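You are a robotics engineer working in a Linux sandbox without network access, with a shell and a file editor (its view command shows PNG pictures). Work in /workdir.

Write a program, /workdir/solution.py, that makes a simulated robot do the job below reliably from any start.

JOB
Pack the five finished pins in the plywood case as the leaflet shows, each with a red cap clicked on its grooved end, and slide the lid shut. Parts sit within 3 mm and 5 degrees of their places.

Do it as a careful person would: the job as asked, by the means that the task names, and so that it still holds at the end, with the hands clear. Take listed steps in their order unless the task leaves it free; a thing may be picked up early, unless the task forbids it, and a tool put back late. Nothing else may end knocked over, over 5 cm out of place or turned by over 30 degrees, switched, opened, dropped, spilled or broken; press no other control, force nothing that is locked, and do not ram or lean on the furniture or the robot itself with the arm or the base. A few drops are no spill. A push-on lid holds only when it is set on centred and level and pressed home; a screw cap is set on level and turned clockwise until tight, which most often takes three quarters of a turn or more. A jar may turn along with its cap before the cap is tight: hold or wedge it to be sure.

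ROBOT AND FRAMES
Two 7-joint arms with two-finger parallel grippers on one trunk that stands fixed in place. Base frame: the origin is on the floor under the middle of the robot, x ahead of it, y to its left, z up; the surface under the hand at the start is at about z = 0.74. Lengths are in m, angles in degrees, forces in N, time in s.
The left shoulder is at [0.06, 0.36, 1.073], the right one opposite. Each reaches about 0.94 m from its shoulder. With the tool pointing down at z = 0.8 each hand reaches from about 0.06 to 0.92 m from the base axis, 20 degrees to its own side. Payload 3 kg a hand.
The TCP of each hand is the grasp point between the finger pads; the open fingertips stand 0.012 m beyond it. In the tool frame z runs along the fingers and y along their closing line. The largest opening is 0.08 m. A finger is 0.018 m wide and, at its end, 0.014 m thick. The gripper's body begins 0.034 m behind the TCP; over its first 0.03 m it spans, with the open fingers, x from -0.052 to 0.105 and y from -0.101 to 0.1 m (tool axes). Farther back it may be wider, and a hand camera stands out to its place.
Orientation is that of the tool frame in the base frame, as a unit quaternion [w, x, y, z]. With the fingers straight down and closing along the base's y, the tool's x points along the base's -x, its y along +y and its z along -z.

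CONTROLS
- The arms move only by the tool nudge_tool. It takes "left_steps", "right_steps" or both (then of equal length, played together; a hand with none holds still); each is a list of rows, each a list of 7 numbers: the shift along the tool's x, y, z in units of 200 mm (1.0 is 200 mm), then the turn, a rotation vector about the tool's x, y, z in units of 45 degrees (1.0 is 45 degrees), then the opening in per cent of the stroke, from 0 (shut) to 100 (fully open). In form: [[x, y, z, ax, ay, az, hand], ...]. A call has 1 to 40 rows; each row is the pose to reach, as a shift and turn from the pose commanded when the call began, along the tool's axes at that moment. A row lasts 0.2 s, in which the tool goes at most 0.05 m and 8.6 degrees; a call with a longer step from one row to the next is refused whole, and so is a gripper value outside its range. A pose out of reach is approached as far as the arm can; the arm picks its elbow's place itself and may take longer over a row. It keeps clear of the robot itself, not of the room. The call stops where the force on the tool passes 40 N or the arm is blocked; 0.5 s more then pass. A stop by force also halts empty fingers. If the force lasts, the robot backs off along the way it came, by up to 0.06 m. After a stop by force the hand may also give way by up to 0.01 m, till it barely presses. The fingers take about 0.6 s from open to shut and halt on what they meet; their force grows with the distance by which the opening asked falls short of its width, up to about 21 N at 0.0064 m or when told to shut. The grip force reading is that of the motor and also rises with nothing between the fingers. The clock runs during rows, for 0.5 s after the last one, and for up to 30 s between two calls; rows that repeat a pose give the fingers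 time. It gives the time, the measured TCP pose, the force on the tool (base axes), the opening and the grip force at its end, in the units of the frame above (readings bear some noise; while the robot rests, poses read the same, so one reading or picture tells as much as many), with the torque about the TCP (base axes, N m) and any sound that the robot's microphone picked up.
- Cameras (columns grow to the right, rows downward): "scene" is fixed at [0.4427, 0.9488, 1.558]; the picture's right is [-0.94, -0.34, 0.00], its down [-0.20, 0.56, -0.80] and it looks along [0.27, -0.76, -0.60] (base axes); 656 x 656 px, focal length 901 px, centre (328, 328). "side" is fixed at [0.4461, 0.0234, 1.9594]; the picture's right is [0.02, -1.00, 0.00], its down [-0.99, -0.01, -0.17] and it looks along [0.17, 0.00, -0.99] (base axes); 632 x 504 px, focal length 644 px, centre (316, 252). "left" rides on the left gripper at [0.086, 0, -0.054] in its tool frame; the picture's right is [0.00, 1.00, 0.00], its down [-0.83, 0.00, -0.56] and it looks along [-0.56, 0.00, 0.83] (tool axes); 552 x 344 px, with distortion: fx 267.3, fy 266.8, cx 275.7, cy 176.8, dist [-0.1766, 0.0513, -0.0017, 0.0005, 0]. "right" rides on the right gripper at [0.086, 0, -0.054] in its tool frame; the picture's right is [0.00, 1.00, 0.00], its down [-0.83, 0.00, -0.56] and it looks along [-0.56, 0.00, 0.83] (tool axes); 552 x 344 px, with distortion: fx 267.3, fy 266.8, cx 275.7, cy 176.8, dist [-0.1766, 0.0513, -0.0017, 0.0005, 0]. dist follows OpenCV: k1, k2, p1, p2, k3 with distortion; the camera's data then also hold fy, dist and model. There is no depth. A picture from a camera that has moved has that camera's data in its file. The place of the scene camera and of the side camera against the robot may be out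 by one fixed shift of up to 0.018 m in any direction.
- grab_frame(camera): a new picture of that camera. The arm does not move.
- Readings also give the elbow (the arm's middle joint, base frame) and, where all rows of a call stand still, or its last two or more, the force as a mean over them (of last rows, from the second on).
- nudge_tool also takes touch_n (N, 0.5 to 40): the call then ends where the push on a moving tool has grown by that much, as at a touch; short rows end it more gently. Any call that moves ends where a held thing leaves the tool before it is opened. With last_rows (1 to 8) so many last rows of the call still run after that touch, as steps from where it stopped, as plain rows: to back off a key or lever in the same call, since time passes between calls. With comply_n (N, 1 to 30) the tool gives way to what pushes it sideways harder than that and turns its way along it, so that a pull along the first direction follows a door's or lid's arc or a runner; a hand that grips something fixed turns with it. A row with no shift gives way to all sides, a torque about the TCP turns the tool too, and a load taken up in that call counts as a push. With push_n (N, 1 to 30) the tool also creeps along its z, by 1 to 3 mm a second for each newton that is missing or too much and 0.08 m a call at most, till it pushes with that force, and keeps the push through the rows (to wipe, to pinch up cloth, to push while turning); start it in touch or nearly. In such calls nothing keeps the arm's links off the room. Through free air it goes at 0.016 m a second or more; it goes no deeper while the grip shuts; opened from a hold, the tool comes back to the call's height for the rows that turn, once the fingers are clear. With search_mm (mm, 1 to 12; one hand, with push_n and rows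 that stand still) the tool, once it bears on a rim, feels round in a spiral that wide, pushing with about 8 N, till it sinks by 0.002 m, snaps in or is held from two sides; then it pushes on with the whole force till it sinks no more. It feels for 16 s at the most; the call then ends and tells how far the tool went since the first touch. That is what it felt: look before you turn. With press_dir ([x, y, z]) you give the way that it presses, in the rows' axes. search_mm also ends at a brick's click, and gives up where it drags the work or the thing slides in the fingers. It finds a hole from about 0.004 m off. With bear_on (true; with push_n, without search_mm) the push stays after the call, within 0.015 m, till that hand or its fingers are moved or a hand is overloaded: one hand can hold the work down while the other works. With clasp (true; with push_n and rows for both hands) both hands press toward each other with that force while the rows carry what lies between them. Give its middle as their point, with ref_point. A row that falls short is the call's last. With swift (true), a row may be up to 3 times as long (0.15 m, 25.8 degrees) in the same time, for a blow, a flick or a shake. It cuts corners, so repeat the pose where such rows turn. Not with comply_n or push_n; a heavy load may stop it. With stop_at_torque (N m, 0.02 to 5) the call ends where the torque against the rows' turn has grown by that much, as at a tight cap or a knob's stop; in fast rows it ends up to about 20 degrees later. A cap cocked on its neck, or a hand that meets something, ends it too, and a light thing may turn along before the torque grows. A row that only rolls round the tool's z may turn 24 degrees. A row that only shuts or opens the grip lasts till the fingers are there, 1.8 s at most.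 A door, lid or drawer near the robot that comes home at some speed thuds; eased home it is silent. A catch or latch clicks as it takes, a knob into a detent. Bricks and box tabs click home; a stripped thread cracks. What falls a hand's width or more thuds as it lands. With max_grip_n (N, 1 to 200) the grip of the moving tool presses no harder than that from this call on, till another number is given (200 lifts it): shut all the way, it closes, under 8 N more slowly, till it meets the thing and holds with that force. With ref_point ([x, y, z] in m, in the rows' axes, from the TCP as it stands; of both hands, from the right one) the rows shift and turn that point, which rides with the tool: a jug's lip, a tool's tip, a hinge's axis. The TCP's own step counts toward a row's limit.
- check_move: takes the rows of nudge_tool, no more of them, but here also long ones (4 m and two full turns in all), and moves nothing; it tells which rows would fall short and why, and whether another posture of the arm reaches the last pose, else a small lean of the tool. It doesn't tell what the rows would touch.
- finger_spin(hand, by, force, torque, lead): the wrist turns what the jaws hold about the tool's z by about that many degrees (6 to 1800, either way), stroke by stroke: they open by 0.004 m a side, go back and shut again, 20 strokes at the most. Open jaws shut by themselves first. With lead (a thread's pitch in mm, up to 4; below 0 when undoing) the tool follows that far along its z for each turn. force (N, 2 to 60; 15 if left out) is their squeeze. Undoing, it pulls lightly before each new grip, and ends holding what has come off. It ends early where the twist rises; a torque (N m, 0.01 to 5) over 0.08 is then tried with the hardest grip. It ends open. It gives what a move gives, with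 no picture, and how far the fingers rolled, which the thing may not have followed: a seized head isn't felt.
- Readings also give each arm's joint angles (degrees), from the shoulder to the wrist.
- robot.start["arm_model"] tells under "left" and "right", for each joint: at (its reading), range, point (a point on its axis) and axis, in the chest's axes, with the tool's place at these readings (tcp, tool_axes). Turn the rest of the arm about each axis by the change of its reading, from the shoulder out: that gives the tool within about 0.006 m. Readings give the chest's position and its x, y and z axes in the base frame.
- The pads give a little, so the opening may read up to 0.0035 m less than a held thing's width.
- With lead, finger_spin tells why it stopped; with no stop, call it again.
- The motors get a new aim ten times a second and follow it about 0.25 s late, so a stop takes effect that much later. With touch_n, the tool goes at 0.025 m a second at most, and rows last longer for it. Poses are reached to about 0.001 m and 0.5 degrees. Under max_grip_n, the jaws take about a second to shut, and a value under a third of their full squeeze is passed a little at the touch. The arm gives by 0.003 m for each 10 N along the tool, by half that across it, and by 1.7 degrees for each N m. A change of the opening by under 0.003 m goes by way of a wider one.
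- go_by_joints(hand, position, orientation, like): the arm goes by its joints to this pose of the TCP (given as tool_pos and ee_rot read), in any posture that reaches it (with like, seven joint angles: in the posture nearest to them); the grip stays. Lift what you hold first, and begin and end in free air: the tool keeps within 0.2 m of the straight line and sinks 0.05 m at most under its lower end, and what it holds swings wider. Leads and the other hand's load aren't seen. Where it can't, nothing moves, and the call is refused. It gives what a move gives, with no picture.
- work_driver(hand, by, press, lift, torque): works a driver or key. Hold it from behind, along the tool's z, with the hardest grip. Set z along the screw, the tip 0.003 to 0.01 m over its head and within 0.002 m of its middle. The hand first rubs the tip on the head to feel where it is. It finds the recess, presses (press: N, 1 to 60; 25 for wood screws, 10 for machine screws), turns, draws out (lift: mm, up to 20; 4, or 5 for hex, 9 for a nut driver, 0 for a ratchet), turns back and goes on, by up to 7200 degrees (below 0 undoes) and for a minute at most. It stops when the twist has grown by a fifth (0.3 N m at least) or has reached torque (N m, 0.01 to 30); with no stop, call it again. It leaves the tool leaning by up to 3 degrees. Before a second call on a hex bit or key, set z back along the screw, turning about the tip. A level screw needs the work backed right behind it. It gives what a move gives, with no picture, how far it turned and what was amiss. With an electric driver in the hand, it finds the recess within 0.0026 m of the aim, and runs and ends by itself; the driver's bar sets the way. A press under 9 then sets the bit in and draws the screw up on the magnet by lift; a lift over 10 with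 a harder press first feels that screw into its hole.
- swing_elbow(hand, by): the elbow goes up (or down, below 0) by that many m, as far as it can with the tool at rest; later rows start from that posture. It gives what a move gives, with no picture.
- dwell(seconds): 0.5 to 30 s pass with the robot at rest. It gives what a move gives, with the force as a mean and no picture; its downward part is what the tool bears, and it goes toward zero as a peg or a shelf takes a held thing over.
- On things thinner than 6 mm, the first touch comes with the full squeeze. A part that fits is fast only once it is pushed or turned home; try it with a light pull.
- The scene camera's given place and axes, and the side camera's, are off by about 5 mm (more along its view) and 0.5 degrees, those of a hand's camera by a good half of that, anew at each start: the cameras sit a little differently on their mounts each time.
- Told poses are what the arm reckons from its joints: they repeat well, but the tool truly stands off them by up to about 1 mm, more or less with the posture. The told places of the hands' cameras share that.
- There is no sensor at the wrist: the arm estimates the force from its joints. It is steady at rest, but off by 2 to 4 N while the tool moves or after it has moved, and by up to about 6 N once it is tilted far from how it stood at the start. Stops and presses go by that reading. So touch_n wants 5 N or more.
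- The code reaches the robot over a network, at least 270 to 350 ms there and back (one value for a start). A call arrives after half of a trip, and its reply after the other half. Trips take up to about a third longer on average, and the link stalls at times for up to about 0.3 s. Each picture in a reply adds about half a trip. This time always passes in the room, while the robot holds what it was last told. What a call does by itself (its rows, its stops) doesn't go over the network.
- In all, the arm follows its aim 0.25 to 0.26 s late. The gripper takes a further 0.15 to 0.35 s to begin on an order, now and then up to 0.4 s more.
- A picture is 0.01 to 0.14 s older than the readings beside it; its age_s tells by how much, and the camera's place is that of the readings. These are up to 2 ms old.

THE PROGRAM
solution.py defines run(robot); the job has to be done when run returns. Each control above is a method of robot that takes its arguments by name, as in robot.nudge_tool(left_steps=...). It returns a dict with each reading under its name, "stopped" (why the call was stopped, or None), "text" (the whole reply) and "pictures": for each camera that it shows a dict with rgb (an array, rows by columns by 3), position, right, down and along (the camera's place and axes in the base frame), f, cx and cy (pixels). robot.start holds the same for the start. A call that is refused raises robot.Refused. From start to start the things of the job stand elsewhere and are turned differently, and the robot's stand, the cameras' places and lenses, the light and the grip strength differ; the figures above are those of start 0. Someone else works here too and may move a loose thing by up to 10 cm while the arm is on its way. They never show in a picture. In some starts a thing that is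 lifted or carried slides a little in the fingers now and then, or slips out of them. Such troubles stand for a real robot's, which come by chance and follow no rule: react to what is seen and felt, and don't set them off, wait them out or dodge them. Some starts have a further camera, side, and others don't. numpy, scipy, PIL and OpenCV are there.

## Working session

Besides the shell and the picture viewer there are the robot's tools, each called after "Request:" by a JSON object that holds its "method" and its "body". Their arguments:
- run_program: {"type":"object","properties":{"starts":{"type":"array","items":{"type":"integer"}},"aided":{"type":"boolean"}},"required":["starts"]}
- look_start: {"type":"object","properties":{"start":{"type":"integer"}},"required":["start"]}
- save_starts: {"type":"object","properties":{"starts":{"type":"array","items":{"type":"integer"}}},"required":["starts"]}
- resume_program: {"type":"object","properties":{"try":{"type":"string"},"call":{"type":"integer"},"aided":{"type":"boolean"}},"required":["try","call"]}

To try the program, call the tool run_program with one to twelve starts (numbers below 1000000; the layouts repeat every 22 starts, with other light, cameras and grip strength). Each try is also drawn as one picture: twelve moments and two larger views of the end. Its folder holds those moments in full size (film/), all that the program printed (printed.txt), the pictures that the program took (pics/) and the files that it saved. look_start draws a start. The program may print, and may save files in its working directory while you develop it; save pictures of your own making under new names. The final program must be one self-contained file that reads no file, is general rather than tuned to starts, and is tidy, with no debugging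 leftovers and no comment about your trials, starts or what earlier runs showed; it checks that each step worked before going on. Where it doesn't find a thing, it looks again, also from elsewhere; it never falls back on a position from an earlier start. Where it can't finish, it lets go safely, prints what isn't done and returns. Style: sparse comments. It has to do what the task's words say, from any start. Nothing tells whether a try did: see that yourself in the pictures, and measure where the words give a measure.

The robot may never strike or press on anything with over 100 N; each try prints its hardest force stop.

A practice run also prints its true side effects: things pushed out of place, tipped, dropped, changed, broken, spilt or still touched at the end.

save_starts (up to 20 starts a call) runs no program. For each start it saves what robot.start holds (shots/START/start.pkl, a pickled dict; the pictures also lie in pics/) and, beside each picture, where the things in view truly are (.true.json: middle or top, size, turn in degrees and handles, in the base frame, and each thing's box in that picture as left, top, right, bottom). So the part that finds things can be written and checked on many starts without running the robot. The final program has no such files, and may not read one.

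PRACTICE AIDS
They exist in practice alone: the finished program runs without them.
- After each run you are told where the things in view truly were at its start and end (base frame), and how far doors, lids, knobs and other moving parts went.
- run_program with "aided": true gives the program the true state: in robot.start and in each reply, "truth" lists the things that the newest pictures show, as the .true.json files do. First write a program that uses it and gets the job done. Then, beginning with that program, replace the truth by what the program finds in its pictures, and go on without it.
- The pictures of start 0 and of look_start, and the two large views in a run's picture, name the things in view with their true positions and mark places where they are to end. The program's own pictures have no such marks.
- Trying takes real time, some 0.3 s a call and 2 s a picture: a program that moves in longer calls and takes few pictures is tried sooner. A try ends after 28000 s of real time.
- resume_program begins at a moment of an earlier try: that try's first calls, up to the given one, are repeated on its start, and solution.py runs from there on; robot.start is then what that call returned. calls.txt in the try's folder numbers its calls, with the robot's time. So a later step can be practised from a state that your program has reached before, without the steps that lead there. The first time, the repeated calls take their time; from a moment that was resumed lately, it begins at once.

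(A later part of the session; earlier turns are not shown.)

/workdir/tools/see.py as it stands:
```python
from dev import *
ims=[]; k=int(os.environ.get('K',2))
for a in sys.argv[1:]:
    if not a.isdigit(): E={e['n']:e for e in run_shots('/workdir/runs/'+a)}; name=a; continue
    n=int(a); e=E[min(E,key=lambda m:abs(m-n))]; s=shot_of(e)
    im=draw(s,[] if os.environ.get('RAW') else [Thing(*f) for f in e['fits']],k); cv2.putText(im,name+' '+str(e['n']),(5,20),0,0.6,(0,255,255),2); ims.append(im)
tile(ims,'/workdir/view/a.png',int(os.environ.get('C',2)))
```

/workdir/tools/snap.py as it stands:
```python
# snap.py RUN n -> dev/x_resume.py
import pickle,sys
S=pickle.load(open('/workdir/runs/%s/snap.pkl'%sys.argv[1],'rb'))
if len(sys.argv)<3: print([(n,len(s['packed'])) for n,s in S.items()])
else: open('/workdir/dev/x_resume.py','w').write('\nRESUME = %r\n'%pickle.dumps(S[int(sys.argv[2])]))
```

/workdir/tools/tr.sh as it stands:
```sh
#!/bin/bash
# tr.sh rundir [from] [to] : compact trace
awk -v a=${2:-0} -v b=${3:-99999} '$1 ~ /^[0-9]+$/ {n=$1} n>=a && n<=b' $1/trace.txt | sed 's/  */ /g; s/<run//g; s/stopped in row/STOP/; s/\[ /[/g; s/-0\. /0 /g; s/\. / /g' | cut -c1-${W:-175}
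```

```bash
cd /workdir && W=190 tools/tr.sh runs/018_start6 244 340 | grep -v "go<\|travel<" | cut -c1-190
```

```text
244 LOOK l check_packed<pack_pin drift [1.6 1.3 -0.2]
 fit confirm<check_packed<pack_pin case [690.5 -49.5 0 0 0 -0.4] d [0 -0.9 0 0 0 0 ] 0.94 ERR [0.5 -0.5 0 ] tilt 0/0 yaw 0.6
 fit offset<sits<review capped pin [616.8 15 26.4 127 -0.4 127.2] d [0 0 1.9 0 0.1 0 ] 0.87 ERR [0.8 -0.5 0.5] tilt 90/90
 fit offset<sits<review capped pin [615 -113.3 26.5 126.9 -0.5 127.2] d [0.2 0.4 1 0 0.1 0 ] 0.88 ERR [1 -0.9 0.7] tilt 90/90
 fit offset<sits<review capped pin [615.8 -16.9 26.3 126.9 -0.5 127.2] d [0 0 1.1 -0.1 0.1 0 ] 0.88 ERR [0.8 -0.5 0.5] tilt 90/90
 fit offset<sits<review capped pin [615.4 -81.2 26.2 126.9 -0.5 127.3] d [0 0.3 1.2 0 0.2 0 ] 0.88 ERR [1.4 -0.8 0.5] tilt 90/90
 fit offset<sits<review capped pin [615.4 -49.1 26.5 127 -0.5 127.1] d [0.1 0.2 1 0 0 0 ] 0.89 ERR [1.4 -0.6 0.6] tilt 90/90
 SNAP 244 black comb 7
246 LOOK l confirm<grasp<take drift [0.2 1.2 -0.1]
 fit confirm<grasp<take black comb [850.3 225.1 0 0 0 -2.8] d [0.1 -0.5 0 0 0 0 ] 0.89 ERR [1.3 -0.9 0.5] tilt 0/0 yaw 0.2
247 520.8 l grasp<take<fetch [844.8 241.6 46.7] yaw -92.8 [-0.4 -8.1] w 21.0 F [0.7 1.7 -0.3] q 1 64 13 63 -16 47 -77 
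248 522.9 l grasp<take<fetch [850.1 241 18.8] yaw -92.9 [-0.4 -8.1] w 21.0 F [0.2 0.8 2 ] q 2 69 12 57 -16 47 -77 
249 524.2 l set_jaws<close_on<grasp [850.3 241.1 19.8] yaw -92.8 [0.1 -7.8] w 11.0 F [0.4 0.1 2.3] q 2 70 12 57 -17 48 -77 
250 525.8 l lift<take<fetch [850.1 241.5 58.8] yaw -92.8 [0.1 -7.8] w 11.0 F [0.9 1.7 -0.2] q 1 65 12 60 -16 49 -77 
252 LOOK l hover<pack_comb drift [0.3 1.3 0 ]
 fit check_load<hover<pack_comb black comb [730.8 -50.2 84.6 -0.5 -0.2 -0.3] d [0.1 -0.1 0 0 0 0 ] 0.78 ERR [1.8 -1.2 0.1] tilt 2/1 yaw -0.3
 fit confirm<hover<pack_comb case [691.2 -49.5 0 0 0 -0.2] d [0.8 0 0 0 0 0.2] 0.93 ERR [1.2 -0.5 0 ] tilt 0/0 yaw 0.8
253 531.8 l pack_comb [727.8 -33.7 96.5] yaw -90.3 [-11.8 0.1] w 11.0 F [-0.1 2 1.1] q 14 57 21 70 -9 50 -59 
254 537.0 l pack_comb [729.5 -30.5 51.6] yaw -90.2 [-12 0.2] w 11.0 F [0.4 -1 1.7] q 15 62 21 68 -10 47 -60 STOP 21 (left hand): the force on the tool changed by as much as was asked; the co
##### Setback: the black comb does not go down in its slot.
255 538.7 l lift<draw_back [728.5 -28.1 90.9] yaw -90.3 [-12.3 -0.1] w 11.0 F [0.3 1.1 -0.5] q 13 57 22 72 -9 48 -60 
256 540.7 l rise<draw_back [729.4 -27.7 225.3] yaw -90.3 [-12.3 -0.1] w 11.0 F [0.5 0.6 0.2] q 12 47 24 70 -7 60 -59 
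258 545.9 l put_down<empty_hands [560.7 75.3 20.6] yaw -89.8 [-0.6 0 ] w 11.0 F [-1.7 2.9 5.8] q 13 37 15 119 -20 26 -47 
 SNAP 260 black comb 7
262 LOOK l confirm<grasp<take drift [0 0.9 -0.2]
 fit confirm<grasp<take black comb [561.6 59.4 0 0 0 0.1] d [1.6 -0.6 0 0 0 0.1] 0.81 ERR [1.6 -1.6 0.5] tilt 0/0 yaw 0.1
263 554.5 l grasp<take<fetch [560.6 75.3 46.9] yaw -90.0 [0 -0.3] w 32.0 F [-0.1 1.3 -0.8] q 12 34 16 120 -19 28 -47 
264 556.6 l grasp<take<fetch [562 75.8 18.5] yaw -90.0 [0 0.2] w 32.0 F [0 1.4 0.6] q 13 38 15 118 -20 27 -47 
265 558.0 l set_jaws<close_on<grasp [562 75.9 18.9] yaw -90.0 [0 0.2] w 11.0 F [0.1 1.8 0.8] q 13 38 15 118 -20 27 -47 
266 559.7 l lift<take<fetch [561.7 76 58.8] yaw -90.0 [0.1 0.2] w 11.0 F [-0.4 0.6 -0.4] q 11 32 17 120 -18 30 -48 
268 LOOK l hover<pack_comb drift [0.3 1.3 -0.4]
 fit check_load<hover<pack_comb black comb [730.4 -49.4 84.2 0 0.1 -0.1] d [-0.4 -0.3 -0.3 0.1 0.2 0 ] 0.81 ERR [1.5 -0.4 0.7] tilt 0/0 yaw -0.1
 fit confirm<hover<pack_comb case [691.9 -45.4 0 0 0 0.3] d [0.6 4.2 0 0 0 0.5] 0.91 ERR [1.9 -0.4 0 ] tilt 0/0 yaw 0.3
269 565.1 l pack_comb [728.9 -29.3 96.2] yaw -89.8 [-12.3 -0.1] w 11.0 F [0.2 0.4 0.2] q 12 57 23 71 -11 49 -58 
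270 570.3 l pack_comb [729.5 -25.9 51.3] yaw -89.5 [-12.2 -0.4] w 11.0 F [0.2 -2 0.8] q 13 62 22 70 -12 46 -59 STOP 21 (left hand): the force on the tool changed by as much as was asked; the
##### Setback: the black comb does not go down in its slot.
271 572.2 l lift<draw_back [729.9 -23.3 91.3] yaw -89.3 [-12.5 -0.1] w 11.0 F [0.6 1.4 -0.1] q 12 57 23 72 -11 48 -59 
272 574.2 l rise<draw_back [729.4 -23.5 224.7] yaw -89.3 [-12.5 -0.1] w 11.0 F [1.4 0.9 1.4] q 11 47 25 71 -8 60 -58 
274 579.4 l put_down<empty_hands [681 180.1 21.1] yaw -90.2 [-1 -0.3] w 11.0 F [0.5 1.7 5.6] q 1 45 16 103 -18 34 -63 
 SNAP 276 black comb 7
278 LOOK l confirm<grasp<take drift [0.2 1.1 -0.5]
 fit confirm<grasp<take black comb [681.6 162.9 0 0 0 -0.1] d [1.6 -2.1 0 0 0 -0.1] 0.82 ERR [1.6 -1.1 0.5] tilt 0/0 yaw -0.1
279 587.9 l grasp<take<fetch [680.4 178.9 46.9] yaw -90.3 [-0.1 -0.1] w 32.0 F [-0.4 1.6 1.5] q 1 42 16 104 -18 37 -62 
280 590.0 l grasp<take<fetch [681.7 178.8 19.2] yaw -90.3 [-0.1 -0.1] w 32.0 F [0.2 1.1 1.4] q 2 46 15 102 -19 35 -62 
281 591.5 l set_jaws<close_on<grasp [681.8 179.1 19.6] yaw -90.2 [0.2 0 ] w 11.0 F [-0.3 0.6 1.9] q 2 46 15 102 -19 35 -62 
282 593.1 l lift<take<fetch [682.1 178.7 59 ] yaw -90.2 [0.2 0 ] w 11.0 F [0.6 0.7 -0.3] q 0 41 17 103 -18 38 -63 
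284 LOOK l hover<pack_comb drift [0.4 1 -0.3]
 fit check_load<hover<pack_comb black comb [730.7 -44.5 83.3 -0.7 0.2 0.3] d [0.6 -0.3 0 0.2 -0.4 0 ] 0.79 ERR [1.7 -0.3 0.8] tilt 0/1 yaw 0.3
 fit confirm<hover<pack_comb case [691.9 -42.8 0 0 0 0.7] d [0.1 2.5 0 0 0 0.4] 0.92 ERR [0.9 -0.8 0 ] tilt 0/0 yaw -0.3
285 598.7 l pack_comb [728.9 -26.4 97.6] yaw -89.3 [-11.6 -0.3] w 11.0 F [0.2 1.5 -0.3] q 12 57 24 72 -12 49 -57 
286 603.8 l pack_comb [730 -23.8 48.3] yaw -89.3 [-11.4 -0.7] w 11.0 F [-1.4 -2.8 9.1] q 13 62 22 70 -13 46 -58 
289 611.6 l pack_comb [710.4 -42.8 134.3] yaw 0.8 [-0.3 0 ] w 19.0 F [-0.5 1.8 1 ] q 30 53 3 67 -2 60 34 
290 LOOK l check_packed<pack_comb drift [0.1 -0.1 -0.2]
 fit confirm<check_packed<pack_comb case [693 -41.4 0 0 0 1.1] d [1.1 1.4 0 0 0 0.3] 0.92 ERR [2 -0.4 0 ] tilt 0/0 yaw 0.1
 fit offset<sits<review capped pin [617.6 21.1 26.4 -126.8 -1.1 -126.8] d [0 0.2 1.8 -0.1 0 0 ] 0.92 ERR [1.6 -0.6 0.5] tilt 90/90
 fit offset<sits<review capped pin [618.8 -107.3 26.5 -126.7 -1 -126.9] d [0.1 0.6 0.7 -0.1 0.1 0 ] 0.89 ERR [1.8 -1 0.6] tilt 90/90
 fit offset<sits<review capped pin [617.2 -10.9 26.4 -126.8 -1 -126.9] d [0 0.3 0.9 -0.2 0 0 ] 0.85 ERR [1.2 -0.7 0.5] tilt 90/90
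 fit offset<sits<review capped pin [618.5 -75.1 26.5 -126.8 -1.1 -126.8] d [0 0.5 1 -0.1 0 0 ] 0.90 ERR [2.5 -0.9 0.5] tilt 90/90
 fit offset<sits<review capped pin [617.9 -43 26.5 -126.8 -1 -126.8] d [0 0.4 0.9 -0.2 0 0 ] 0.90 ERR [1.9 -0.8 0.5] tilt 90/90
 fit offset<sits<review black comb [731 -41.1 27.1 0 0.1 1 ] d [0 -0.3 0.1 0 0.1 0 ] 0.88 ERR [2 -0.1 0.6] tilt 0/0 yaw 0.0
 SNAP 290 black comb 8
292 LOOK l rake<fetch<pack_comb drift [1.1 1.5 -0.3]
293 LOOK l confirm<rake<fetch drift [0.1 0 -0.1]
 fit confirm<rake<fetch black comb [919.7 231.9 0 0 0 23.3] d [-1.4 -0.1 0 0 0 0 ] 0.82 ERR [0.7 -1.1 0.5] tilt 0/0 yaw 0.3
294 622.1 l rake<fetch<pack_comb [919.2 263.6 46.6] yaw -157.0 [16.3 -38.7] w 79.8 F [-0.7 1.9 -1 ] q 6 74 2 52 -54 26 -107 
295 623.9 l rake<fetch<pack_comb [921.1 263.1 25.6] yaw -156.4 [16.8 -38.4] w 79.8 F [-0.5 0.9 -0.7] q 6 78 2 47 -54 26 -108 
296 628.7 l rake<fetch<pack_comb [854 281.5 25.3] yaw -157.1 [11.7 -27.9] w 79.8 F [0.8 1.2 0.4] q 0 62 7 74 -52 24 -111 
297 631.4 l rake<fetch<pack_comb [809.1 281.4 95.8] yaw -157.1 [11.8 -27.9] w 79.8 F [0.9 1.7 -1.6] q -1 46 7 92 -54 22 -107 
298 LOOK l confirm<rake<fetch drift [1 1.3 0 ]
 fit confirm<rake<fetch black comb [862.7 230.5 0 0 0 24.7] d [-1.1 -22.7 0 0 0 1.4] 0.92 ERR [0.7 -0.5 0.5] tilt 0/0 yaw -0.3
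300 LOOK l confirm<grasp<take drift [0 0.9 -0.3]
 fit confirm<grasp<take black comb [863.4 231.1 0 0 0 24.9] d [0.9 0.2 0 0 0 0.2] 0.88 ERR [1.4 0.1 0.5] tilt 0/0 yaw -0.1
301 639.2 l grasp<take<fetch [839.9 273.3 46.8] yaw -65.3 [1.9 -3.6] w 20.6 F [-0.5 0.6 0.7] q 1 65 10 59 -14 53 -52 
302 641.3 l grasp<take<fetch [842.9 274.4 19.7] yaw -65.2 [1.5 -3.8] w 20.6 F [0.5 0.8 1 ] q 1 69 10 56 -14 52 -53 
303 642.8 l set_jaws<close_on<grasp [842.8 274.4 19.9] yaw -64.7 [1.7 -3.8] w 11.0 F [-0.1 0.6 1.5] q 1 69 10 56 -14 52 -52 
304 644.5 l lift<take<fetch [842.8 274.2 59.1] yaw -64.7 [1.5 -3.8] w 11.0 F [0.6 0.8 -0.3] q 1 64 10 59 -13 54 -52 
306 LOOK l hover<pack_comb drift [0.1 1.2 -0.2]
 fit check_load<hover<pack_comb black comb [655.6 -43.3 88.2 -3.6 0.4 1.2] d [-0.4 0 -0.8 0.1 -3.3 -0.1] 0.86 ERR [2.7 -1.7 4.7] tilt 2/4 yaw 0.1
 fit confirm<hover<pack_comb case [692.7 -41.7 0 0 0 1.1] d [-0.2 -0.3 0 0 0 0 ] 0.94 ERR [1.7 -0.7 0 ] tilt 0/0 yaw 0.1
307 650.4 l pack_comb [653.2 5.9 89.1] yaw -89.2 [-8.5 -0.6] w 11.0 F [0.8 1.5 0.9] q 9 44 23 97 -13 38 -53 
308 655.1 l pack_comb [653.8 7.5 49.2] yaw -89.0 [-8.7 -0.5] w 11.0 F [-2.6 -1.9 12.8] q 10 48 22 96 -14 35 -53 
##### Setback: the left arm did not get there (None).
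309 656.8 l lift<draw_back [653.6 10.4 82.8] yaw -89.1 [-9.2 -0.2] w 11.0 F [0.8 1.1 -0.6] q 8 44 23 98 -13 37 -54 
##### Setback: the left arm did not get there (None).
310 658.4 l lift<draw_back [653.4 10.9 122.3] yaw -89.1 [-9.2 -0.2] w 11.0 F [0.8 0.5 -0.6] q 7 40 25 98 -12 41 -54 
311 660.3 l rise<draw_back [653.8 10.9 224.5] yaw -89.0 [-9.2 -0.2] w 11.0 F [-0.3 1.4 0.7] q 5 31 28 96 -8 51 -56 
##### Setback: the black comb left the fingers.
315 668.7 l rise<draw_back [559.1 123.2 224.9] yaw -89.8 [0 0.2] w 10.0 F [-0.7 1.1 0.3] q -2 10 28 125 -6 47 -60 
317 LOOK l look_round<hunt<account drift [0.1 -0.1 0 ]
319 LOOK l look_round<hunt<account drift [0 0.9 -0.1]
321 LOOK l look_round<hunt<account drift [0.9 1.4 -0.3]
 fit look_round<hunt<account case [691.8 -38.1 0 0 0 0.5] d [-0.9 3.6 0 0 0 -0.6] 0.88 ERR [0.8 -0.1 0 ] tilt 0/0 yaw 0.5
 STRAY black comb [559.7 74.5 770 ] found 5s
 fit hunt<account black comb [559.7 77.5 0 0 0 0.3] d [0 0 0 0 0 0.] 0.93 ERR [0.7 -0.5 0.5] tilt 0/0 yaw 0.3
323 LOOK l look_round<hunt<account drift [0.3 -0.1 -0.1]
325 LOOK l look_round<hunt<account drift [0 0.7 0 ]
327 LOOK l look_round<hunt<account drift [1.1 1.4 -0.4]
 fit look_round<hunt<account case [692.1 -38.4 0 0 0 0.5] d [0.4 -0.3 0 0 0 0 ] 0.93 ERR [1.1 -0.4 0 ] tilt 0/0 yaw 0.5
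 fit offset<sits<claim black comb [654.2 -39.3 20.1 -4.4 0 0.5] d [0 0.1 -6.9 -4.4 0 0 ] 0.33 ERR [-74.8 -0.7 -6.4] tilt 0/4 yaw 0.5
 STRAY black comb [559.7 77.5 770 ] found 5s
 fit hunt<account black comb [559.8 77.4 0 0 0 0.4] d [0 0 0 0 0 0.] 0.91 ERR [0.8 -0.6 0.5] tilt 0/0 yaw 0.4
 fit offset<sits<review capped pin [617.8 24.6 27 -127.4 -0.3 -126.9] d [0.2 0.7 2.3 -0.3 -0.2 0 ] 0.82 ERR [1.8 -1.1 0.7] tilt 90/90
 fit offset<sits<review capped pin [618.1 -101.2 25.8 -126.9 -0.3 -127.4] d [-0.4 -1.5 1.4 -0.3 0.3 0 ] 0.76 ERR [2.1 1.2 0.1] tilt 90/90
 fit offset<sits<review capped pin [617.3 -7.3 27.2 -127.5 -0.3 -126.8] d [0.3 0.6 1.4 -0.3 -0.3 0 ] 0.83 ERR [2.3 -0.9 0.8] tilt 90/90
 fit offset<sits<review capped pin [618 -71.8 27 -127.2 -0.7 -126.8] d [0.3 0.6 1.6 0.1 -0.2 0 ] 0.81 ERR [2 -1 0.8] tilt 90/90
 SNAP 327 black comb 8
329 LOOK l confirm<grasp<take drift [0.3 1 -0.3]
 fit confirm<grasp<take black comb [560.1 77.2 0 0 0 0.3] d [0.3 -0.2 0 0 0 -0.1] 0.87 ERR [1.1 -0.8 0.5] tilt 0/0 yaw 0.3
330 713.3 l grasp<take<fetch [558.8 93.4 46.3] yaw -89.4 [0.1 0.1] w 32.2 F [0.4 0.9 0.8] q 8 33 19 122 -22 28 -46 
331 715.4 l grasp<take<fetch [560 92.7 19.3] yaw -89.8 [0.3 -0.2] w 32.2 F [0.1 0.6 1.4] q 10 37 17 120 -24 26 -45 
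332 717.1 l set_jaws<close_on<grasp [560 92.8 19.3] yaw -89.8 [0.3 -0.2] w 11.0 F [0.2 0.4 1.3] q 10 37 17 120 -24 26 -45 
333 718.9 l lift<take<fetch [560.1 93.2 59.1] yaw -89.8 [0.3 -0.2] w 11.0 F [0.9 0.6 -0.5] q 8 31 19 122 -21 30 -47 
335 LOOK l hover<pack_comb drift [0 1.2 -0.1]
 fit check_load<hover<pack_comb black comb [655.1 -39.8 83.5 -0.1 -0.1 0.3] d [-0.6 -0.2 0.2 -0.2 0.2 0 ] 0.86 ERR [1.1 -1.7 0 ] tilt 0/0 yaw 0.3
 fit confirm<hover<pack_comb case [692 -38.8 0 0 0 0.6] d [-0.1 -0.4 0 0 0 0 ] 0.94 ERR [1 -0.8 0 ] tilt 0/0 yaw 0.6
336 724.1 l pack_comb [652.6 -22 96.9] yaw -89.3 [-12.3 -0.2] w 11.0 F [1.3 0.6 0.4] q 8 46 27 95 -13 38 -53 
337 729.4 l pack_comb [654.1 -19.4 51.5] yaw -89.7 [-12.3 -0.1] w 11.0 F [0.2 -2.8 2.5] q 9 50 25 94 -14 34 -53 STOP 21 (left hand): the force on the tool changed by as much as was asked; th
##### Setback: the black comb does not go down in its slot.
338 731.2 l lift<draw_back [654.4 -17 91.1] yaw -89.7 [-12.5 0.3] w 11.0 F [0.7 0.6 0.5] q 7 46 27 95 -13 38 -54 
339 733.3 l rise<draw_back [653.7 -16.9 225.3] yaw -89.5 [-12.6 0.2] w 11.0 F [1.2 0.5 0.7] q 4 34 32 94 -8 50 -55 
```

```bash
cd /workdir && for d in runs/01[2-5]_* runs/018_start7; do echo "== $d"; grep -E "^ *[0-9]+ +[0-9.]+ l pack_comb|##### .*black" $d/trace.txt | sed 's/  */ /g; s/\[ /[/g' | awk '{ if ($0 ~ /#####/) print; else { z=$7; gsub(/\]/,"",z); if (z+0<70) print } }' | sed 's/ q .* stopped in row/ STOP/; s/ q .*//; s/l pack_comb[^ ]*//' | cut -c1-110; done
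```

```text
== runs/012_start0
255 517.6  [717.1 -29.1 69.1] yaw -83.8 [-1.4 0. ] w 11.5 F [1.6 -0.7 -2. ]
256 519.9  [717.7 -29.8 45.2] yaw -84.2 [-1.1 0.1] w 11.5 F [-3.2 2. 5.1]
279 566.0  [642.8 -33.1 52.2] yaw -83.5 [-0.2 -0.3] w 11.5 F [1.3 1.5 0.2] STOP 6 (left hand): the force on th
== runs/013_start1
248 495.0  [708.8 -43.9 45.5] yaw -83.7 [-0.5 -0.4] w 11.4 F [-4.1 1.4 4.7]
##### Not done: put in a black comb, slide the lid shut.
== runs/013_start10
##### Setback: the black comb is not to be seen in the fingers.
##### Setback: the black comb is not to be seen in the fingers.
##### Setback: the black comb is not to be seen in the fingers.
##### Setback: the black comb is not to be seen in the fingers.
##### Setback: the black comb is not to be seen in the fingers.
##### Setback: the black comb is not to be seen in the fingers.
##### Not done: put in a black comb, put in a black comb, slide the lid shut.
== runs/013_start17
311 686.8  [695.1 -57.3 45.5] yaw -83.8 [-0.2 -0.2] w 11.0 F [-2.4 1.8 7. ]
##### Setback: the black comb is not where it was.
##### Setback: the black comb is not where it was.
##### Setback: the black comb is not where it was.
##### Setback: the black comb is not where it was.
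##### Setback: the black comb is not where it was.
##### Setback: the black comb is not where it was.
##### Not done: put in a black comb, slide the lid shut.
== runs/013_start9
264 549.6  [735.5 -10.9 45.4] yaw -89.2 [0. -0.2] w 11.3 F [2.7 1.4 5.4]
##### Setback: the black comb is not where it was.
##### Setback: the black comb is not where it was.
##### Setback: the black comb is not where it was.
##### Setback: the black comb is not where it was.
##### Setback: the black comb is not where it was.
##### Setback: the black comb is not where it was.
##### Not done: put in a black comb, slide the lid shut.
== runs/014_start1
255 515.0  [708.9 -47.6 48.3] yaw -84.1 [-3.4 -0.7] w 11.4 F [-1.5 1.1 3.9]
##### Setback: the black comb is not where it was.
##### Setback: the black comb is not where it was.
##### Setback: the black comb is not where it was.
##### Setback: the black comb is not where it was.
##### Setback: the black comb is not where it was.
##### Setback: the black comb is not where it was.
##### Not done: put in a black comb, slide the lid shut.
== runs/014_start10
310 693.1  [717. -34.7 52.5] yaw -90.0 [-2.5 -0.2] w 11.6 F [0. -0.7 0.7] STOP 23 (left hand): the force on th
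##### Setback: the black comb does not go down in its slot.
322 729.0  [717.2 -33. 46.1] yaw -88.8 [4.3 0.1] w 11.6 F [-3.5 1.6 7.8]
##### Setback: the fingers met something behind the black comb.
##### Setback: the fingers met something behind the black comb.
##### Not done: put in a black comb, slide the lid shut.
== runs/014_start2
254 530.5  [728.7 -19.8 60.1] yaw -83.8 [-1.7 -0.3] w 11.2 F [0.6 -0.8 2.4] STOP 21 (left hand): the force on 
##### Setback: the black comb does not go down in its slot.
266 565.8  [728.2 -20.6 60.4] yaw -83.4 [8.7 0.7] w 11.2 F [1.2 -1.2 0.8] STOP 20 (left hand): the force on th
##### Setback: the black comb does not go down in its slot.
278 601.4  [726.7 -14.2 48.1] yaw -83.0 [15.8 1.9] w 11.2 F [1.7 -0.3 -0.4]
##### Not done: put in a black comb, put in a black comb, slide the lid shut.
== runs/014_start20
##### Not done: put in a beech comb, put in a beech comb, cap a pin, put in a pin, cap a pin, put in a pin, ca
== runs/015_start10
##### Not done: put in a pin, cap a pin, put in a pin, cap a pin, put in a pin, cap a pin, put in a pin, put i
== runs/015_start2
254 537.9  [730.3 -23.6 59.9] yaw -84.8 [-7.7 -1.2] w 11.2 F [0.2 -1.2 1.6] STOP 21 (left hand): the force on 
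##### Setback: the black comb does not go down in its slot.
265 570.9  [730.1 -17.7 45.4] yaw -83.4 [1. 0.1] w 11.2 F [-0.8 0.8 6.6]
301 645.5  [654.2 -24.4 45.9] yaw -83.4 [1.5 -0.2] w 11.2 F [-0.4 -1.7 7.6]
== runs/015_start20
247 522.1  [727.4 10.4 55.5] yaw -89.8 [-2.1 -0.5] w 10.9 F [-0.8 -1.4 1.4] STOP 20 (left hand): the force on 
##### Setback: the black comb does not go down in its slot.
258 555.2  [726.6 20.1 46.3] yaw -88.3 [6.9 -0.1] w 10.9 F [1.1 -0.9 3.6]
287 619.8  [651.3 -7.9 45.6] yaw -87.7 [-1.2 -0.1] w 10.9 F [-1.8 2. 6.4]
== runs/015_start3
259 534.1  [717.8 -34.2 61. ] yaw -83.1 [-5.1 -0.8] w 11.0 F [0.4 -0.1 3.3] STOP 22 (left hand): the force on 
##### Setback: the black comb does not go down in its slot.
270 566.1  [716.4 -27.2 62.5] yaw -81.7 [-3.3 -0.6] w 11.0 F [-2.6 0.9 3.7] STOP 22 (left hand): the force on 
##### Setback: the black comb does not go down in its slot.
281 599.0  [716.6 -22.6 64.9] yaw -81.1 [-1.8 -0.7] w 11.0 F [-0.5 0.8 3.1] STOP 21 (left hand): the force on 
##### Setback: the black comb does not go down in its slot.
292 631.5  [715.1 -17.9 51.8] yaw -80.7 [7.7 0.5] w 11.0 F [-0.5 -0.7 -0.6]
314 681.1  [638.8 -26.8 61. ] yaw -80.3 [-4.1 -1. ] w 11.0 F [-0.7 -0.1 3.8] STOP 20 (left hand): the force on
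##### Setback: the black comb does not go down in its slot.
##### Setback: the black comb left the fingers.
== runs/015_start4
249 530.2  [719.1 -50. 61. ] yaw -84.2 [-4.4 -0.4] w 11.0 F [-2.1 0.9 3.4] STOP 22 (left hand): the force on t
##### Setback: the black comb does not go down in its slot.
260 564.3  [721.7 -49.3 62.1] yaw -83.6 [-2.6 -0.5] w 11.3 F [-1. 1. 5.1] STOP 24 (left hand): the force on th
##### Setback: the black comb does not go down in its slot.
271 597.3  [720.8 -49.1 61.4] yaw -83.8 [0.2 -0.2] w 11.3 F [-1.2 0.6 5. ] STOP 23 (left hand): the force on t
##### Setback: the black comb does not go down in its slot.
282 630.6  [720.2 -35.8 60.2] yaw -83.4 [8.2 0.7] w 11.3 F [-1.3 1.4 1.7] STOP 22 (left hand): the force on th
##### Setback: the black comb does not go down in its slot.
293 663.8  [717. -30.3 51.9] yaw -82.1 [11.8 1.8] w 11.3 F [-3.3 0.4 1.8]
315 715.8  [643. -36.4 51.3] yaw -81.4 [0.8 -0.3] w 11.0 F [-1.7 -0.3 2.8] STOP 23 (left hand): the force on t
##### Setback: the black comb does not go down in its slot.
326 748.8  [640.9 -33.6 47.1] yaw -83.1 [3.5 -0.2] w 11.0 F [-1.6 -1.3 4. ]
== runs/015_start5
251 528.4  [711.9 -14.2 60.5] yaw -71.4 [-6.2 -2.3] w 11.2 F [0.5 2. 2.8] STOP 19 (left hand): the force on th
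##### Setback: the black comb does not go down in its slot.
262 562.3  [710. -6.9 46.1] yaw -70.8 [2.4 0.8] w 11.2 F [-1.8 1.1 5.5]
284 615.4  [635.7 -28.1 45.5] yaw -70.6 [1.4 -0. ] w 11.2 F [-3.3 4. 5.5]
== runs/018_start7
283 593.3  [728. 23.4 59.6] yaw -77.8 [-12.3 -2.5] w 11.2 F [1.7 -1.6 1.1] STOP 20 (left hand): the force on t
##### Setback: the black comb does not go down in its slot.
299 625.6  [725.8 26.7 46.3] yaw -76.7 [-11.3 -3. ] w 11.2 F [1.7 -4.5 6.5]
322 677.5  [652.9 11.3 59.3] yaw -76.7 [-14.2 -3.5] w 11.2 F [0.4 -3.1 2.2] STOP 20 (left hand): the force on 
##### Setback: the black comb does not go down in its slot.
338 708.6  [650.2 18.3 50.5] yaw -77.4 [-9.8 -2.3] w 11.2 F [0.1 -3.1 1.8] STOP 21 (left hand): the force on t
```

```bash
cd /workdir && W=220 tools/tr.sh runs/017_start3 0 99 | grep -v "LOOK" | cut -c1-220 | head -40
```

```text
 -1 525.8 l run [715 -38.3 102.6] yaw -83.5 [0 -0.2] w 11.0 F [-1.3 -0.3 0.3] q 23 57 14 66 -13 59 -46 
 0 525.8 r run [499.9 -479.8 309.8] yaw 0.2 [-0.2 -0.1] w 19.1 F [0.2 1 -1.2] q -2 -15 -13 138 -4 56 -12 
 1 528.2 l run [717 -35.8 101.4] yaw -82.5 [-15.6 -1.9] w 11.0 F [-0.8 -0.5 -1.1] q 13 53 22 78 -6 42 -54 
 2 530.6 l run [717.3 -35.7 78.2] yaw -83.0 [-15.5 -1.6] w 11.0 F [-0.4 0.1 -1 ] q 13 56 21 77 -6 41 -54 
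 fit run case [680.8 -58.1 0 0 0 6.5] d [0.6 0.5 0 0 0 -0.1] 0.77 ERR [-0.2 -0.1 0 ] tilt 0 yaw -0.5
 [([0.681, -0.058, 0.769], -83.0, 0, [0.74, 0.798]), ([0.719, -0.053, 0.812], -83.0, 15, [0.782, 0.843])]
 4 533.0 l run [716.5 -35.4 64.7] yaw -83.0 [-15.7 -1.6] w 11.0 F [0.1 0.7 -0.7] q 14 57 21 77 -6 40 -54 
 fit run case [680.7 -58.3 0 0 0 6.5] d [0.5 0.4 0 0 0 -0.2] 0.76 ERR [-0.3 -0.3 0 ] tilt 0 yaw -0.5
 [([0.681, -0.058, 0.769], -83.0, 0, [0.74, 0.798]), ([0.718, -0.053, 0.799], -83.0, 15, [0.768, 0.829])]
 6 534.8 l run [716.2 -33.3 65 ] yaw -83.0 [-15.7 -1.6] w 11.0 F [-0.9 -2.2 0.4] q 13 57 21 77 -6 39 -55 
 fit run case [680.3 -57 0 0 0 6.4] d [0.2 1.7 0 0 0 -0.3] 0.71 ERR [-0.7 0 0 ] tilt 0 yaw -0.6
 [([0.681, -0.057, 0.769], -83.0, 0, [0.74, 0.798]), ([0.718, -0.051, 0.799], -83.0, 15, [0.768, 0.83])]
 8 536.5 l run [716.3 -30.2 61.4] yaw -82.7 [-13.8 -1.4] w 11.0 F [-1 0.2 1.5] q 14 57 20 76 -7 41 -53 
 fit run case [680.7 -53.8 0 0 0 7.4] d [1 4.8 0 0 0 0.7] 0.76 ERR [-0.3 0.2 0 ] tilt 0 yaw 0.4
 [([0.681, -0.054, 0.769], -83.0, 0, [0.74, 0.798]), ([0.718, -0.048, 0.795], -83.0, 13, [0.767, 0.823])]
 10 538.1 l run [716.2 -32.5 60.1] yaw -82.8 [-11.2 -1 ] w 11.0 F [-0.8 -1.4 0.3] q 16 58 18 74 -8 44 -52 
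 fit run case [681.3 -53.9 0 0 0 7.4] d [1.6 4.6 0 0 0 0.7] 0.71 ERR [0.3 0.1 0 ] tilt 0 yaw 0.4
 [([0.681, -0.054, 0.769], -83.0, 0, [0.74, 0.798]), ([0.718, -0.049, 0.793], -83.0, 11, [0.768, 0.817])]
 12 539.9 l run [716.6 -32.1 57.3] yaw -82.8 [-9.8 -1.2] w 11.0 F [-0.1 0.1 0.1] q 17 58 17 73 -9 45 -51 
 fit run case [680.3 -53.6 0 0 0 6.9] d [0.7 5.1 0 0 0 0.3] 0.69 ERR [-0.7 0.4 0 ] tilt 0 yaw -0.1
 [([0.681, -0.054, 0.769], -83.0, 0, [0.74, 0.798]), ([0.718, -0.049, 0.789], -83.0, 10, [0.767, 0.812])]
 14 541.5 l run [717 -33.4 54.9] yaw -82.7 [-7.5 -0.7] w 11.0 F [0.2 1.7 0.3] q 19 59 16 71 -10 47 -50 
 fit run case [680.5 -54.2 0 0 0 7 ] d [0.8 4.5 0 0 0 0.4] 0.76 ERR [-0.5 -0.2 0 ] tilt 0 yaw 0.0
 [([0.681, -0.054, 0.769], -83.0, 0, [0.74, 0.798]), ([0.719, -0.05, 0.786], -83.0, 7, [0.767, 0.805])]
 16 543.1 l run [717.1 -33.3 52.3] yaw -82.7 [-5.1 -0.4] w 11.0 F [-1.1 1.5 0.3] q 20 60 15 68 -11 50 -48 
 fit run case [681.3 -54.3 0 0 0 7.2] d [1.6 4.2 0 0 0 0.5] 0.72 ERR [0.3 -0.3 0 ] tilt 0 yaw 0.2
 [([0.681, -0.054, 0.769], -83.0, 0, [0.74, 0.798]), ([0.719, -0.049, 0.783], -83.0, 5, [0.767, 0.799])]
 18 544.7 l run [717.2 -33.6 48.4] yaw -83.0 [-2.7 0.1] w 11.0 F [-0.3 -0.1 0.1] q 22 62 14 66 -12 53 -48 
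 fit run case [681.3 -54.6 0 0 0 7.3] d [1.5 3.9 0 0 0 0.6] 0.74 ERR [0.3 -0.6 0 ] tilt 0 yaw 0.3
 [([0.681, -0.054, 0.769], -83.0, 0, [0.74, 0.798]), ([0.719, -0.049, 0.779], -83.0, 3, [0.766, 0.791])]
```

```bash
cd /workdir && W=190 tools/tr.sh runs/018_start7 279 345 | grep  "hover\|pack_comb \|####\|review black\|confirm<check\|lift<draw" | grep -v LOOK | cut -c1-170
```

```text
279 584.4 l travel<go<hover [736.2 40.2 118 ] yaw -63.2 [-0.3 0 ] w 11.2 F [1.8 0 -0.3] q 22 50 4 74 -4 56 -36 
280 586.2 l travel<go<hover [726.7 18.8 102.6] yaw -78.0 [0.1 -0.4] w 11.2 F [1.5 -2.1 -1.7] q 22 52 7 74 -7 55 -48 
 fit check_load<hover<pack_comb black comb [731 3.4 84 0.5 -0.5 12.1] d [0.1 -0.5 -1 -0.2 0.2 0 ] 0.81 ERR [0.9 -0.7 -0.5] tilt 1/1 yaw -179.9
 fit confirm<hover<pack_comb case [693.7 -3.3 0 0 0 12.3] d [0.5 0.6 0 0 0 -0.1] 0.89 ERR [0.7 -0.3 0 ] tilt 0/0 yaw 0.3
282 588.5 l pack_comb [726.5 20.7 96.3] yaw -77.8 [-12.3 -2.5] w 11.2 F [1.2 0 -1.7] q 15 49 13 83 0 41 -55 
283 593.3 l pack_comb [728 23.4 59.6] yaw -77.8 [-12.3 -2.5] w 11.2 F [1.7 -1.6 1.1] q 16 53 12 82 2 38 -56 STOP 20 (left hand): the force on the tool changed by as much 
##### Setback: the black comb does not go down in its slot.
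284 595.1 l lift<draw_back [727.4 24.7 98.3] yaw -77.8 [-12.3 -2.5] w 11.2 F [1.1 1.5 -0.9] q 15 49 12 83 2 41 -56 
296 618.3 l travel<go<hover [727.8 21.6 102.4] yaw -77.5 [0.3 0.2] w 11.2 F [1 0.1 -1.3] q 22 52 8 73 -8 56 -47 
 fit check_load<hover<pack_comb black comb [731.5 6.4 83.6 0.1 0.1 12.5] d [0.8 -0.5 -0.6 -0.1 -0.3 0 ] 0.81 ERR [0.6 -0.6 0.1] tilt 1/0 yaw -180.5
 fit confirm<hover<pack_comb case [692.9 1.4 0 0 0 13.4] d [0.2 4.7 0 0 0 1.1] 0.89 ERR [0.9 -0.6 0 ] tilt 0/0 yaw -0.6
298 620.6 l pack_comb [725.5 25.6 97.2] yaw -76.6 [-12 -3.] w 11.2 F [1.1 0.5 -1.2] q 14 49 14 84 -1 40 -53 
299 625.6 l pack_comb [725.8 26.7 46.3] yaw -76.7 [-11.3 -3 ] w 11.2 F [1.7 -4.5 6.5] q 15 54 13 82 -2 37 -53 
300 627.5 l set_jaws<let_go<pack_comb [725.7 27 46.3] yaw -76.5 [-11.4 -3 ] w 19.4 F [0.9 -0.1 -0.2] q 15 54 13 82 -2 37 -53 
301 629.5 l let_go<pack_comb [722.4 41.6 101.2] yaw -76.7 [-11.5 -2.9] w 19.4 F [2 0.8 -0.4] q 13 47 14 87 -1 40 -54 
302 633.5 l pack_comb [710.8 5.9 135.6] yaw 13.6 [0 0.1] w 19.4 F [1.4 0.3 -2 ] q 34 48 -7 76 6 57 39 
 fit confirm<check_packed<pack_comb case [693.4 2 0 0 0 13.4] d [0.7 0.5 0 0 0 0 ] 0.89 ERR [1.4 0 0 ] tilt 0/0 yaw -0.6
 fit offset<sits<review black comb [730.4 10.7 27 -0.1 0 13.4] d [0 -0.1 0 -0.1 0 0 ] 0.85 ERR [0.4 -0.3 0.5] tilt 0/0 yaw -180.6
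308 645.2 l rake<fetch<pack_comb [910.8 232.9 47.3] yaw -171.0 [6.5 -41.3] w 80.1 F [0.8 0 2 ] q 5 72 3 57 -52 15 -119 
309 647.1 l rake<fetch<pack_comb [911.7 230.2 25.7] yaw -171.0 [6.4 -41.3] w 80.1 F [0 -0.1 2.4] q 6 76 3 53 -52 15 -119 
310 651.7 l rake<fetch<pack_comb [856.2 231.4 25.3] yaw -170.5 [4.6 -30 ] w 80.1 F [1.7 -0.6 1.4] q 1 64 10 73 -49 19 -124 
311 654.3 l rake<fetch<pack_comb [810.8 231 95.1] yaw -170.5 [4.7 -30 ] w 80.1 F [0.8 0.1 0.5] q 0 48 9 92 -52 17 -120 
319 670.3 l travel<go<hover [653.7 8.7 102.5] yaw -76.4 [0 -0.] w 11.4 F [0.5 -1.2 -0.7] q 18 42 14 93 -13 47 -38 
 fit check_load<hover<pack_comb black comb [657.6 -6.7 82.4 2.5 0.3 13.6] d [-0.3 -0.6 0.1 -0.1 2.3 0 ] 0.82 ERR [0.6 -1.1 -2.2] tilt 2/2 yaw -0.4
 fit confirm<hover<pack_comb case [692.7 1.7 0 0 0 13.6] d [-0.7 -0.1 0 0 0 0.1] 0.90 ERR [0.7 -0.3 0 ] tilt 0/0 yaw -0.4
321 672.7 l pack_comb [650.8 9.9 97.2] yaw -76.5 [-14.3 -3.2] w 11.4 F [2.5 1.4 -0.3] q 10 40 21 103 -3 30 -49 
322 677.5 l pack_comb [652.9 11.3 59.3] yaw -76.7 [-14.2 -3.5] w 11.2 F [0.4 -3.1 2.2] q 11 45 19 102 -4 26 -49 STOP 20 (left hand): the force on the tool changed by as m
##### Setback: the black comb does not go down in its slot.
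323 679.3 l lift<draw_back [651.7 13.1 98.3] yaw -76.6 [-14.1 -3.5] w 11.2 F [-0.3 -0.1 -2.6] q 10 40 21 103 -4 29 -49 
335 700.9 l travel<go<hover [651.9 8.1 102 ] yaw -76.4 [0 -0.] w 11.0 F [2 0.1 1.5] q 18 42 15 93 -14 46 -38 
 fit check_load<hover<pack_comb black comb [656.6 -9.5 81 -2.2 -0.1 13.6] d [-1 -0.6 2.3 0.1 -2.3 0 ] 0.82 ERR [0.5 -1.2 1.5] tilt 2/2 yaw -0.4
 fit confirm<hover<pack_comb case [691.5 6.6 0 0 0 12.7] d [-0.1 5.1 0 0 0 -0.9] 0.90 ERR [0.5 -0.4 0 ] tilt 0/0 yaw -0.3
337 703.2 l pack_comb [650.1 16 100.1] yaw -77.3 [-9.7 -2.5] w 11.0 F [0.1 -1.2 -1.9] q 11 40 20 102 -9 34 -44 
338 708.6 l pack_comb [650.2 18.3 50.5] yaw -77.4 [-9.8 -2.3] w 11.2 F [0.1 -3.1 1.8] q 12 45 19 100 -10 30 -44 STOP 21 (left hand): the force on the tool changed by as m
339 710.0 l set_jaws<let_go<pack_comb [650 20 50.] yaw -77.4 [-10.3 -1.8] w 19.1 F [1.7 -0.5 0.7] q 11 46 19 100 -10 30 -45 
340 712.0 l let_go<pack_comb [647.6 30.8 108.9] yaw -77.4 [-10.3 -1.8] w 19.1 F [1.6 0.8 -1.3] q 8 38 22 104 -8 35 -46 
341 716.0 l pack_comb [634.7 -6.5 135.2] yaw 12.7 [0.4 -0.2] w 19.1 F [1.1 -0.4 -1.5] q 32 36 1 96 -1 48 46 
 fit confirm<check_packed<pack_comb case [691.2 9.1 0 0 0 12.3] d [0.2 2.5 0 0 0 -0.4] 0.86 ERR [0.2 -0.9 0 ] tilt 0/0 yaw 0.3
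 fit offset<sits<review black comb [654.1 0.9 27.1 0 0.1 12.3] d [0.1 -0.1 0.1 0 0.1 0 ] 0.94 ERR [1.1 -0.2 0.6] tilt 0/0 yaw 0.3
```

```bash
cd /workdir && W=190 tools/tr.sh runs/018_start6 335 420 | grep  "hover\|pack_comb \|####\|review black\|confirm<check" | grep -v LOOK | cut -c1-150 | head -24; K=2 C=2 ./py tools/see.py 018_start6 284 290 018_start7 281 320
```

```text
 fit check_load<hover<pack_comb black comb [655.1 -39.8 83.5 -0.1 -0.1 0.3] d [-0.6 -0.2 0.2 -0.2 0.2 0 ] 0.86 ERR [1.1 -1.7 0 ] tilt 0/0 yaw 0.3
 fit confirm<hover<pack_comb case [692 -38.8 0 0 0 0.6] d [-0.1 -0.4 0 0 0 0 ] 0.94 ERR [1 -0.8 0 ] tilt 0/0 yaw 0.6
336 724.1 l pack_comb [652.6 -22 96.9] yaw -89.3 [-12.3 -0.2] w 11.0 F [1.3 0.6 0.4] q 8 46 27 95 -13 38 -53 
337 729.4 l pack_comb [654.1 -19.4 51.5] yaw -89.7 [-12.3 -0.1] w 11.0 F [0.2 -2.8 2.5] q 9 50 25 94 -14 34 -53 STOP 21 (left hand): the force on the 
##### Setback: the black comb does not go down in its slot.
350 754.5 l travel<go<hover [653.7 -23.3 102.5] yaw -89.2 [-0.1 0.1] w 11.0 F [0.3 0.1 0.2] q 15 46 22 88 -21 50 -45 
 fit check_load<hover<pack_comb black comb [654.7 -39.7 83.4 1.1 -0.1 0.8] d [-0.9 -0.2 0.1 -0.2 1.3 0 ] 0.84 ERR [1.7 -0.8 -0.2] tilt 0/1 yaw -0.2
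 fit confirm<hover<pack_comb case [691.9 -35.4 0 0 0 -0.2] d [-0.1 3.4 0 0 0 -0.8] 0.94 ERR [0.9 -0.4 0 ] tilt 0/0 yaw -0.2
352 757.0 l pack_comb [653.6 -17.6 96.9] yaw -90.6 [-13.2 0.1] w 11.0 F [1.1 1.8 0.6] q 5 46 29 96 -14 37 -54 
353 762.2 l pack_comb [654.6 -15.4 51.6] yaw -90.1 [-13.2 0.4] w 11.0 F [0.8 -1.5 1.9] q 6 51 27 94 -16 34 -54 STOP 21 (left hand): the force on the t
##### Setback: the black comb does not go down in its slot.
366 787.8 l travel<go<hover [653.9 -19.1 101 ] yaw -90.2 [0.1 0.2] w 11.0 F [0.9 0.2 0.5] q 13 46 24 88 -22 50 -45 
 fit check_load<hover<pack_comb black comb [654.8 -34.1 82.6 -0.1 0.5 -0.2] d [0.2 -0.2 -0.2 0.3 -0.1 0.1] 0.77 ERR [1.9 -0.1 1.1] tilt 1/0 yaw -0.2
 fit confirm<hover<pack_comb case [691.8 -31.3 0 0 0 -0.7] d [-0.1 4.1 0 0 0 -0.5] 0.94 ERR [1.8 -0.3 0 ] tilt 0/0 yaw 0.3
368 790.2 l pack_comb [653.7 -15.3 97.3] yaw -90.7 [-12.2 0.1] w 11.0 F [1.4 0.6 0.9] q 5 46 30 95 -16 38 -53 
369 795.5 l pack_comb [654.7 -9.1 52.2] yaw -90.4 [-11.6 -0.7] w 11.0 F [0.3 0.7 2.1] q 6 50 27 95 -18 34 -52 STOP 21 (left hand): the force on the to
##### Setback: the black comb does not go down in its slot.
382 820.7 l travel<go<hover [655 -15.1 102.3] yaw -90.8 [0 -0.] w 11.0 F [1.7 0.3 1.4] q 12 46 24 88 -23 50 -46 
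 fit check_load<hover<pack_comb black comb [655.6 -30.9 84.2 0.1 0.1 -0.9] d [0 -0.2 -0.7 0.1 0.2 0.2] 0.81 ERR [1.6 -0.9 0.7] tilt 1/0 yaw 0.1
 fit confirm<hover<pack_comb case [691.3 -27.3 0 0 0 -1.5] d [-0.6 4 0 0 0 -0.7] 0.92 ERR [1.3 -0.3 0 ] tilt 0/0 yaw 0.5
384 823.1 l pack_comb [652.9 -9.3 96.4] yaw -91.0 [-12.4 0.3] w 11.0 F [1.8 0.3 0.7] q 3 46 31 96 -17 38 -53 
385 828.3 l pack_comb [654.2 -7.6 51.2] yaw -91.3 [-11.8 0.2] w 11.0 F [0.8 -1.5 1.1] q 5 51 28 94 -18 35 -53 STOP 21 (left hand): the force on the to
##### Setback: the black comb does not go down in its slot.
398 853.7 l travel<go<hover [653.6 -10.9 102.2] yaw -91.5 [-0.1 0.1] w 11.0 F [0.5 0.7 0.9] q 11 46 25 90 -24 50 -46 
```

```bash
cd /workdir && ./py tools/snap.py 018_start6 && ./py tools/snap.py 018_start7 && ./py tools/snap.py 018_start7 276 2>/dev/null; grep -n "SNAP" runs/018_start7/trace.txt | tail -6; sed -n '270,283p' runs/018_start7/calls.txt | cut -c1-100
```

```text
[(18, 0), (42, 1), (65, 2), (99, 3), (139, 4), (171, 5), (207, 6), (244, 7), (260, 7), (276, 7), (290, 8), (327, 8), (343, 8), (359, 8), (375, 8), (391, 8), (407, 8)]
[(18, 0), (25, 0), (49, 1), (72, 2), (109, 3), (143, 4), (176, 5), (213, 5), (218, 5), (233, 6), (271, 7), (289, 7), (303, 8), (328, 8), (342, 9)]
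329:      SNAP 233 capped pin 6
381:      SNAP 271 black comb 7
404:      SNAP 289 black comb 7
429:      SNAP 303 black comb 8
463:      SNAP 328 black comb 8
483:      SNAP 342 lid 9
270 560.7 s nudge_tool
271 561.0 s grab_frame
272 566.8 s nudge_tool
273 571.2 s nudge_tool
274 571.5 s grab_frame
275 573.5 s nudge_tool
276 575.5 s nudge_tool
277 577.0 s nudge_tool
278 578.8 s nudge_tool
279 584.4 s nudge_tool
280 586.2 s nudge_tool
281 586.5 s grab_frame
282 588.5 s nudge_tool
283 593.3 s nudge_tool
```

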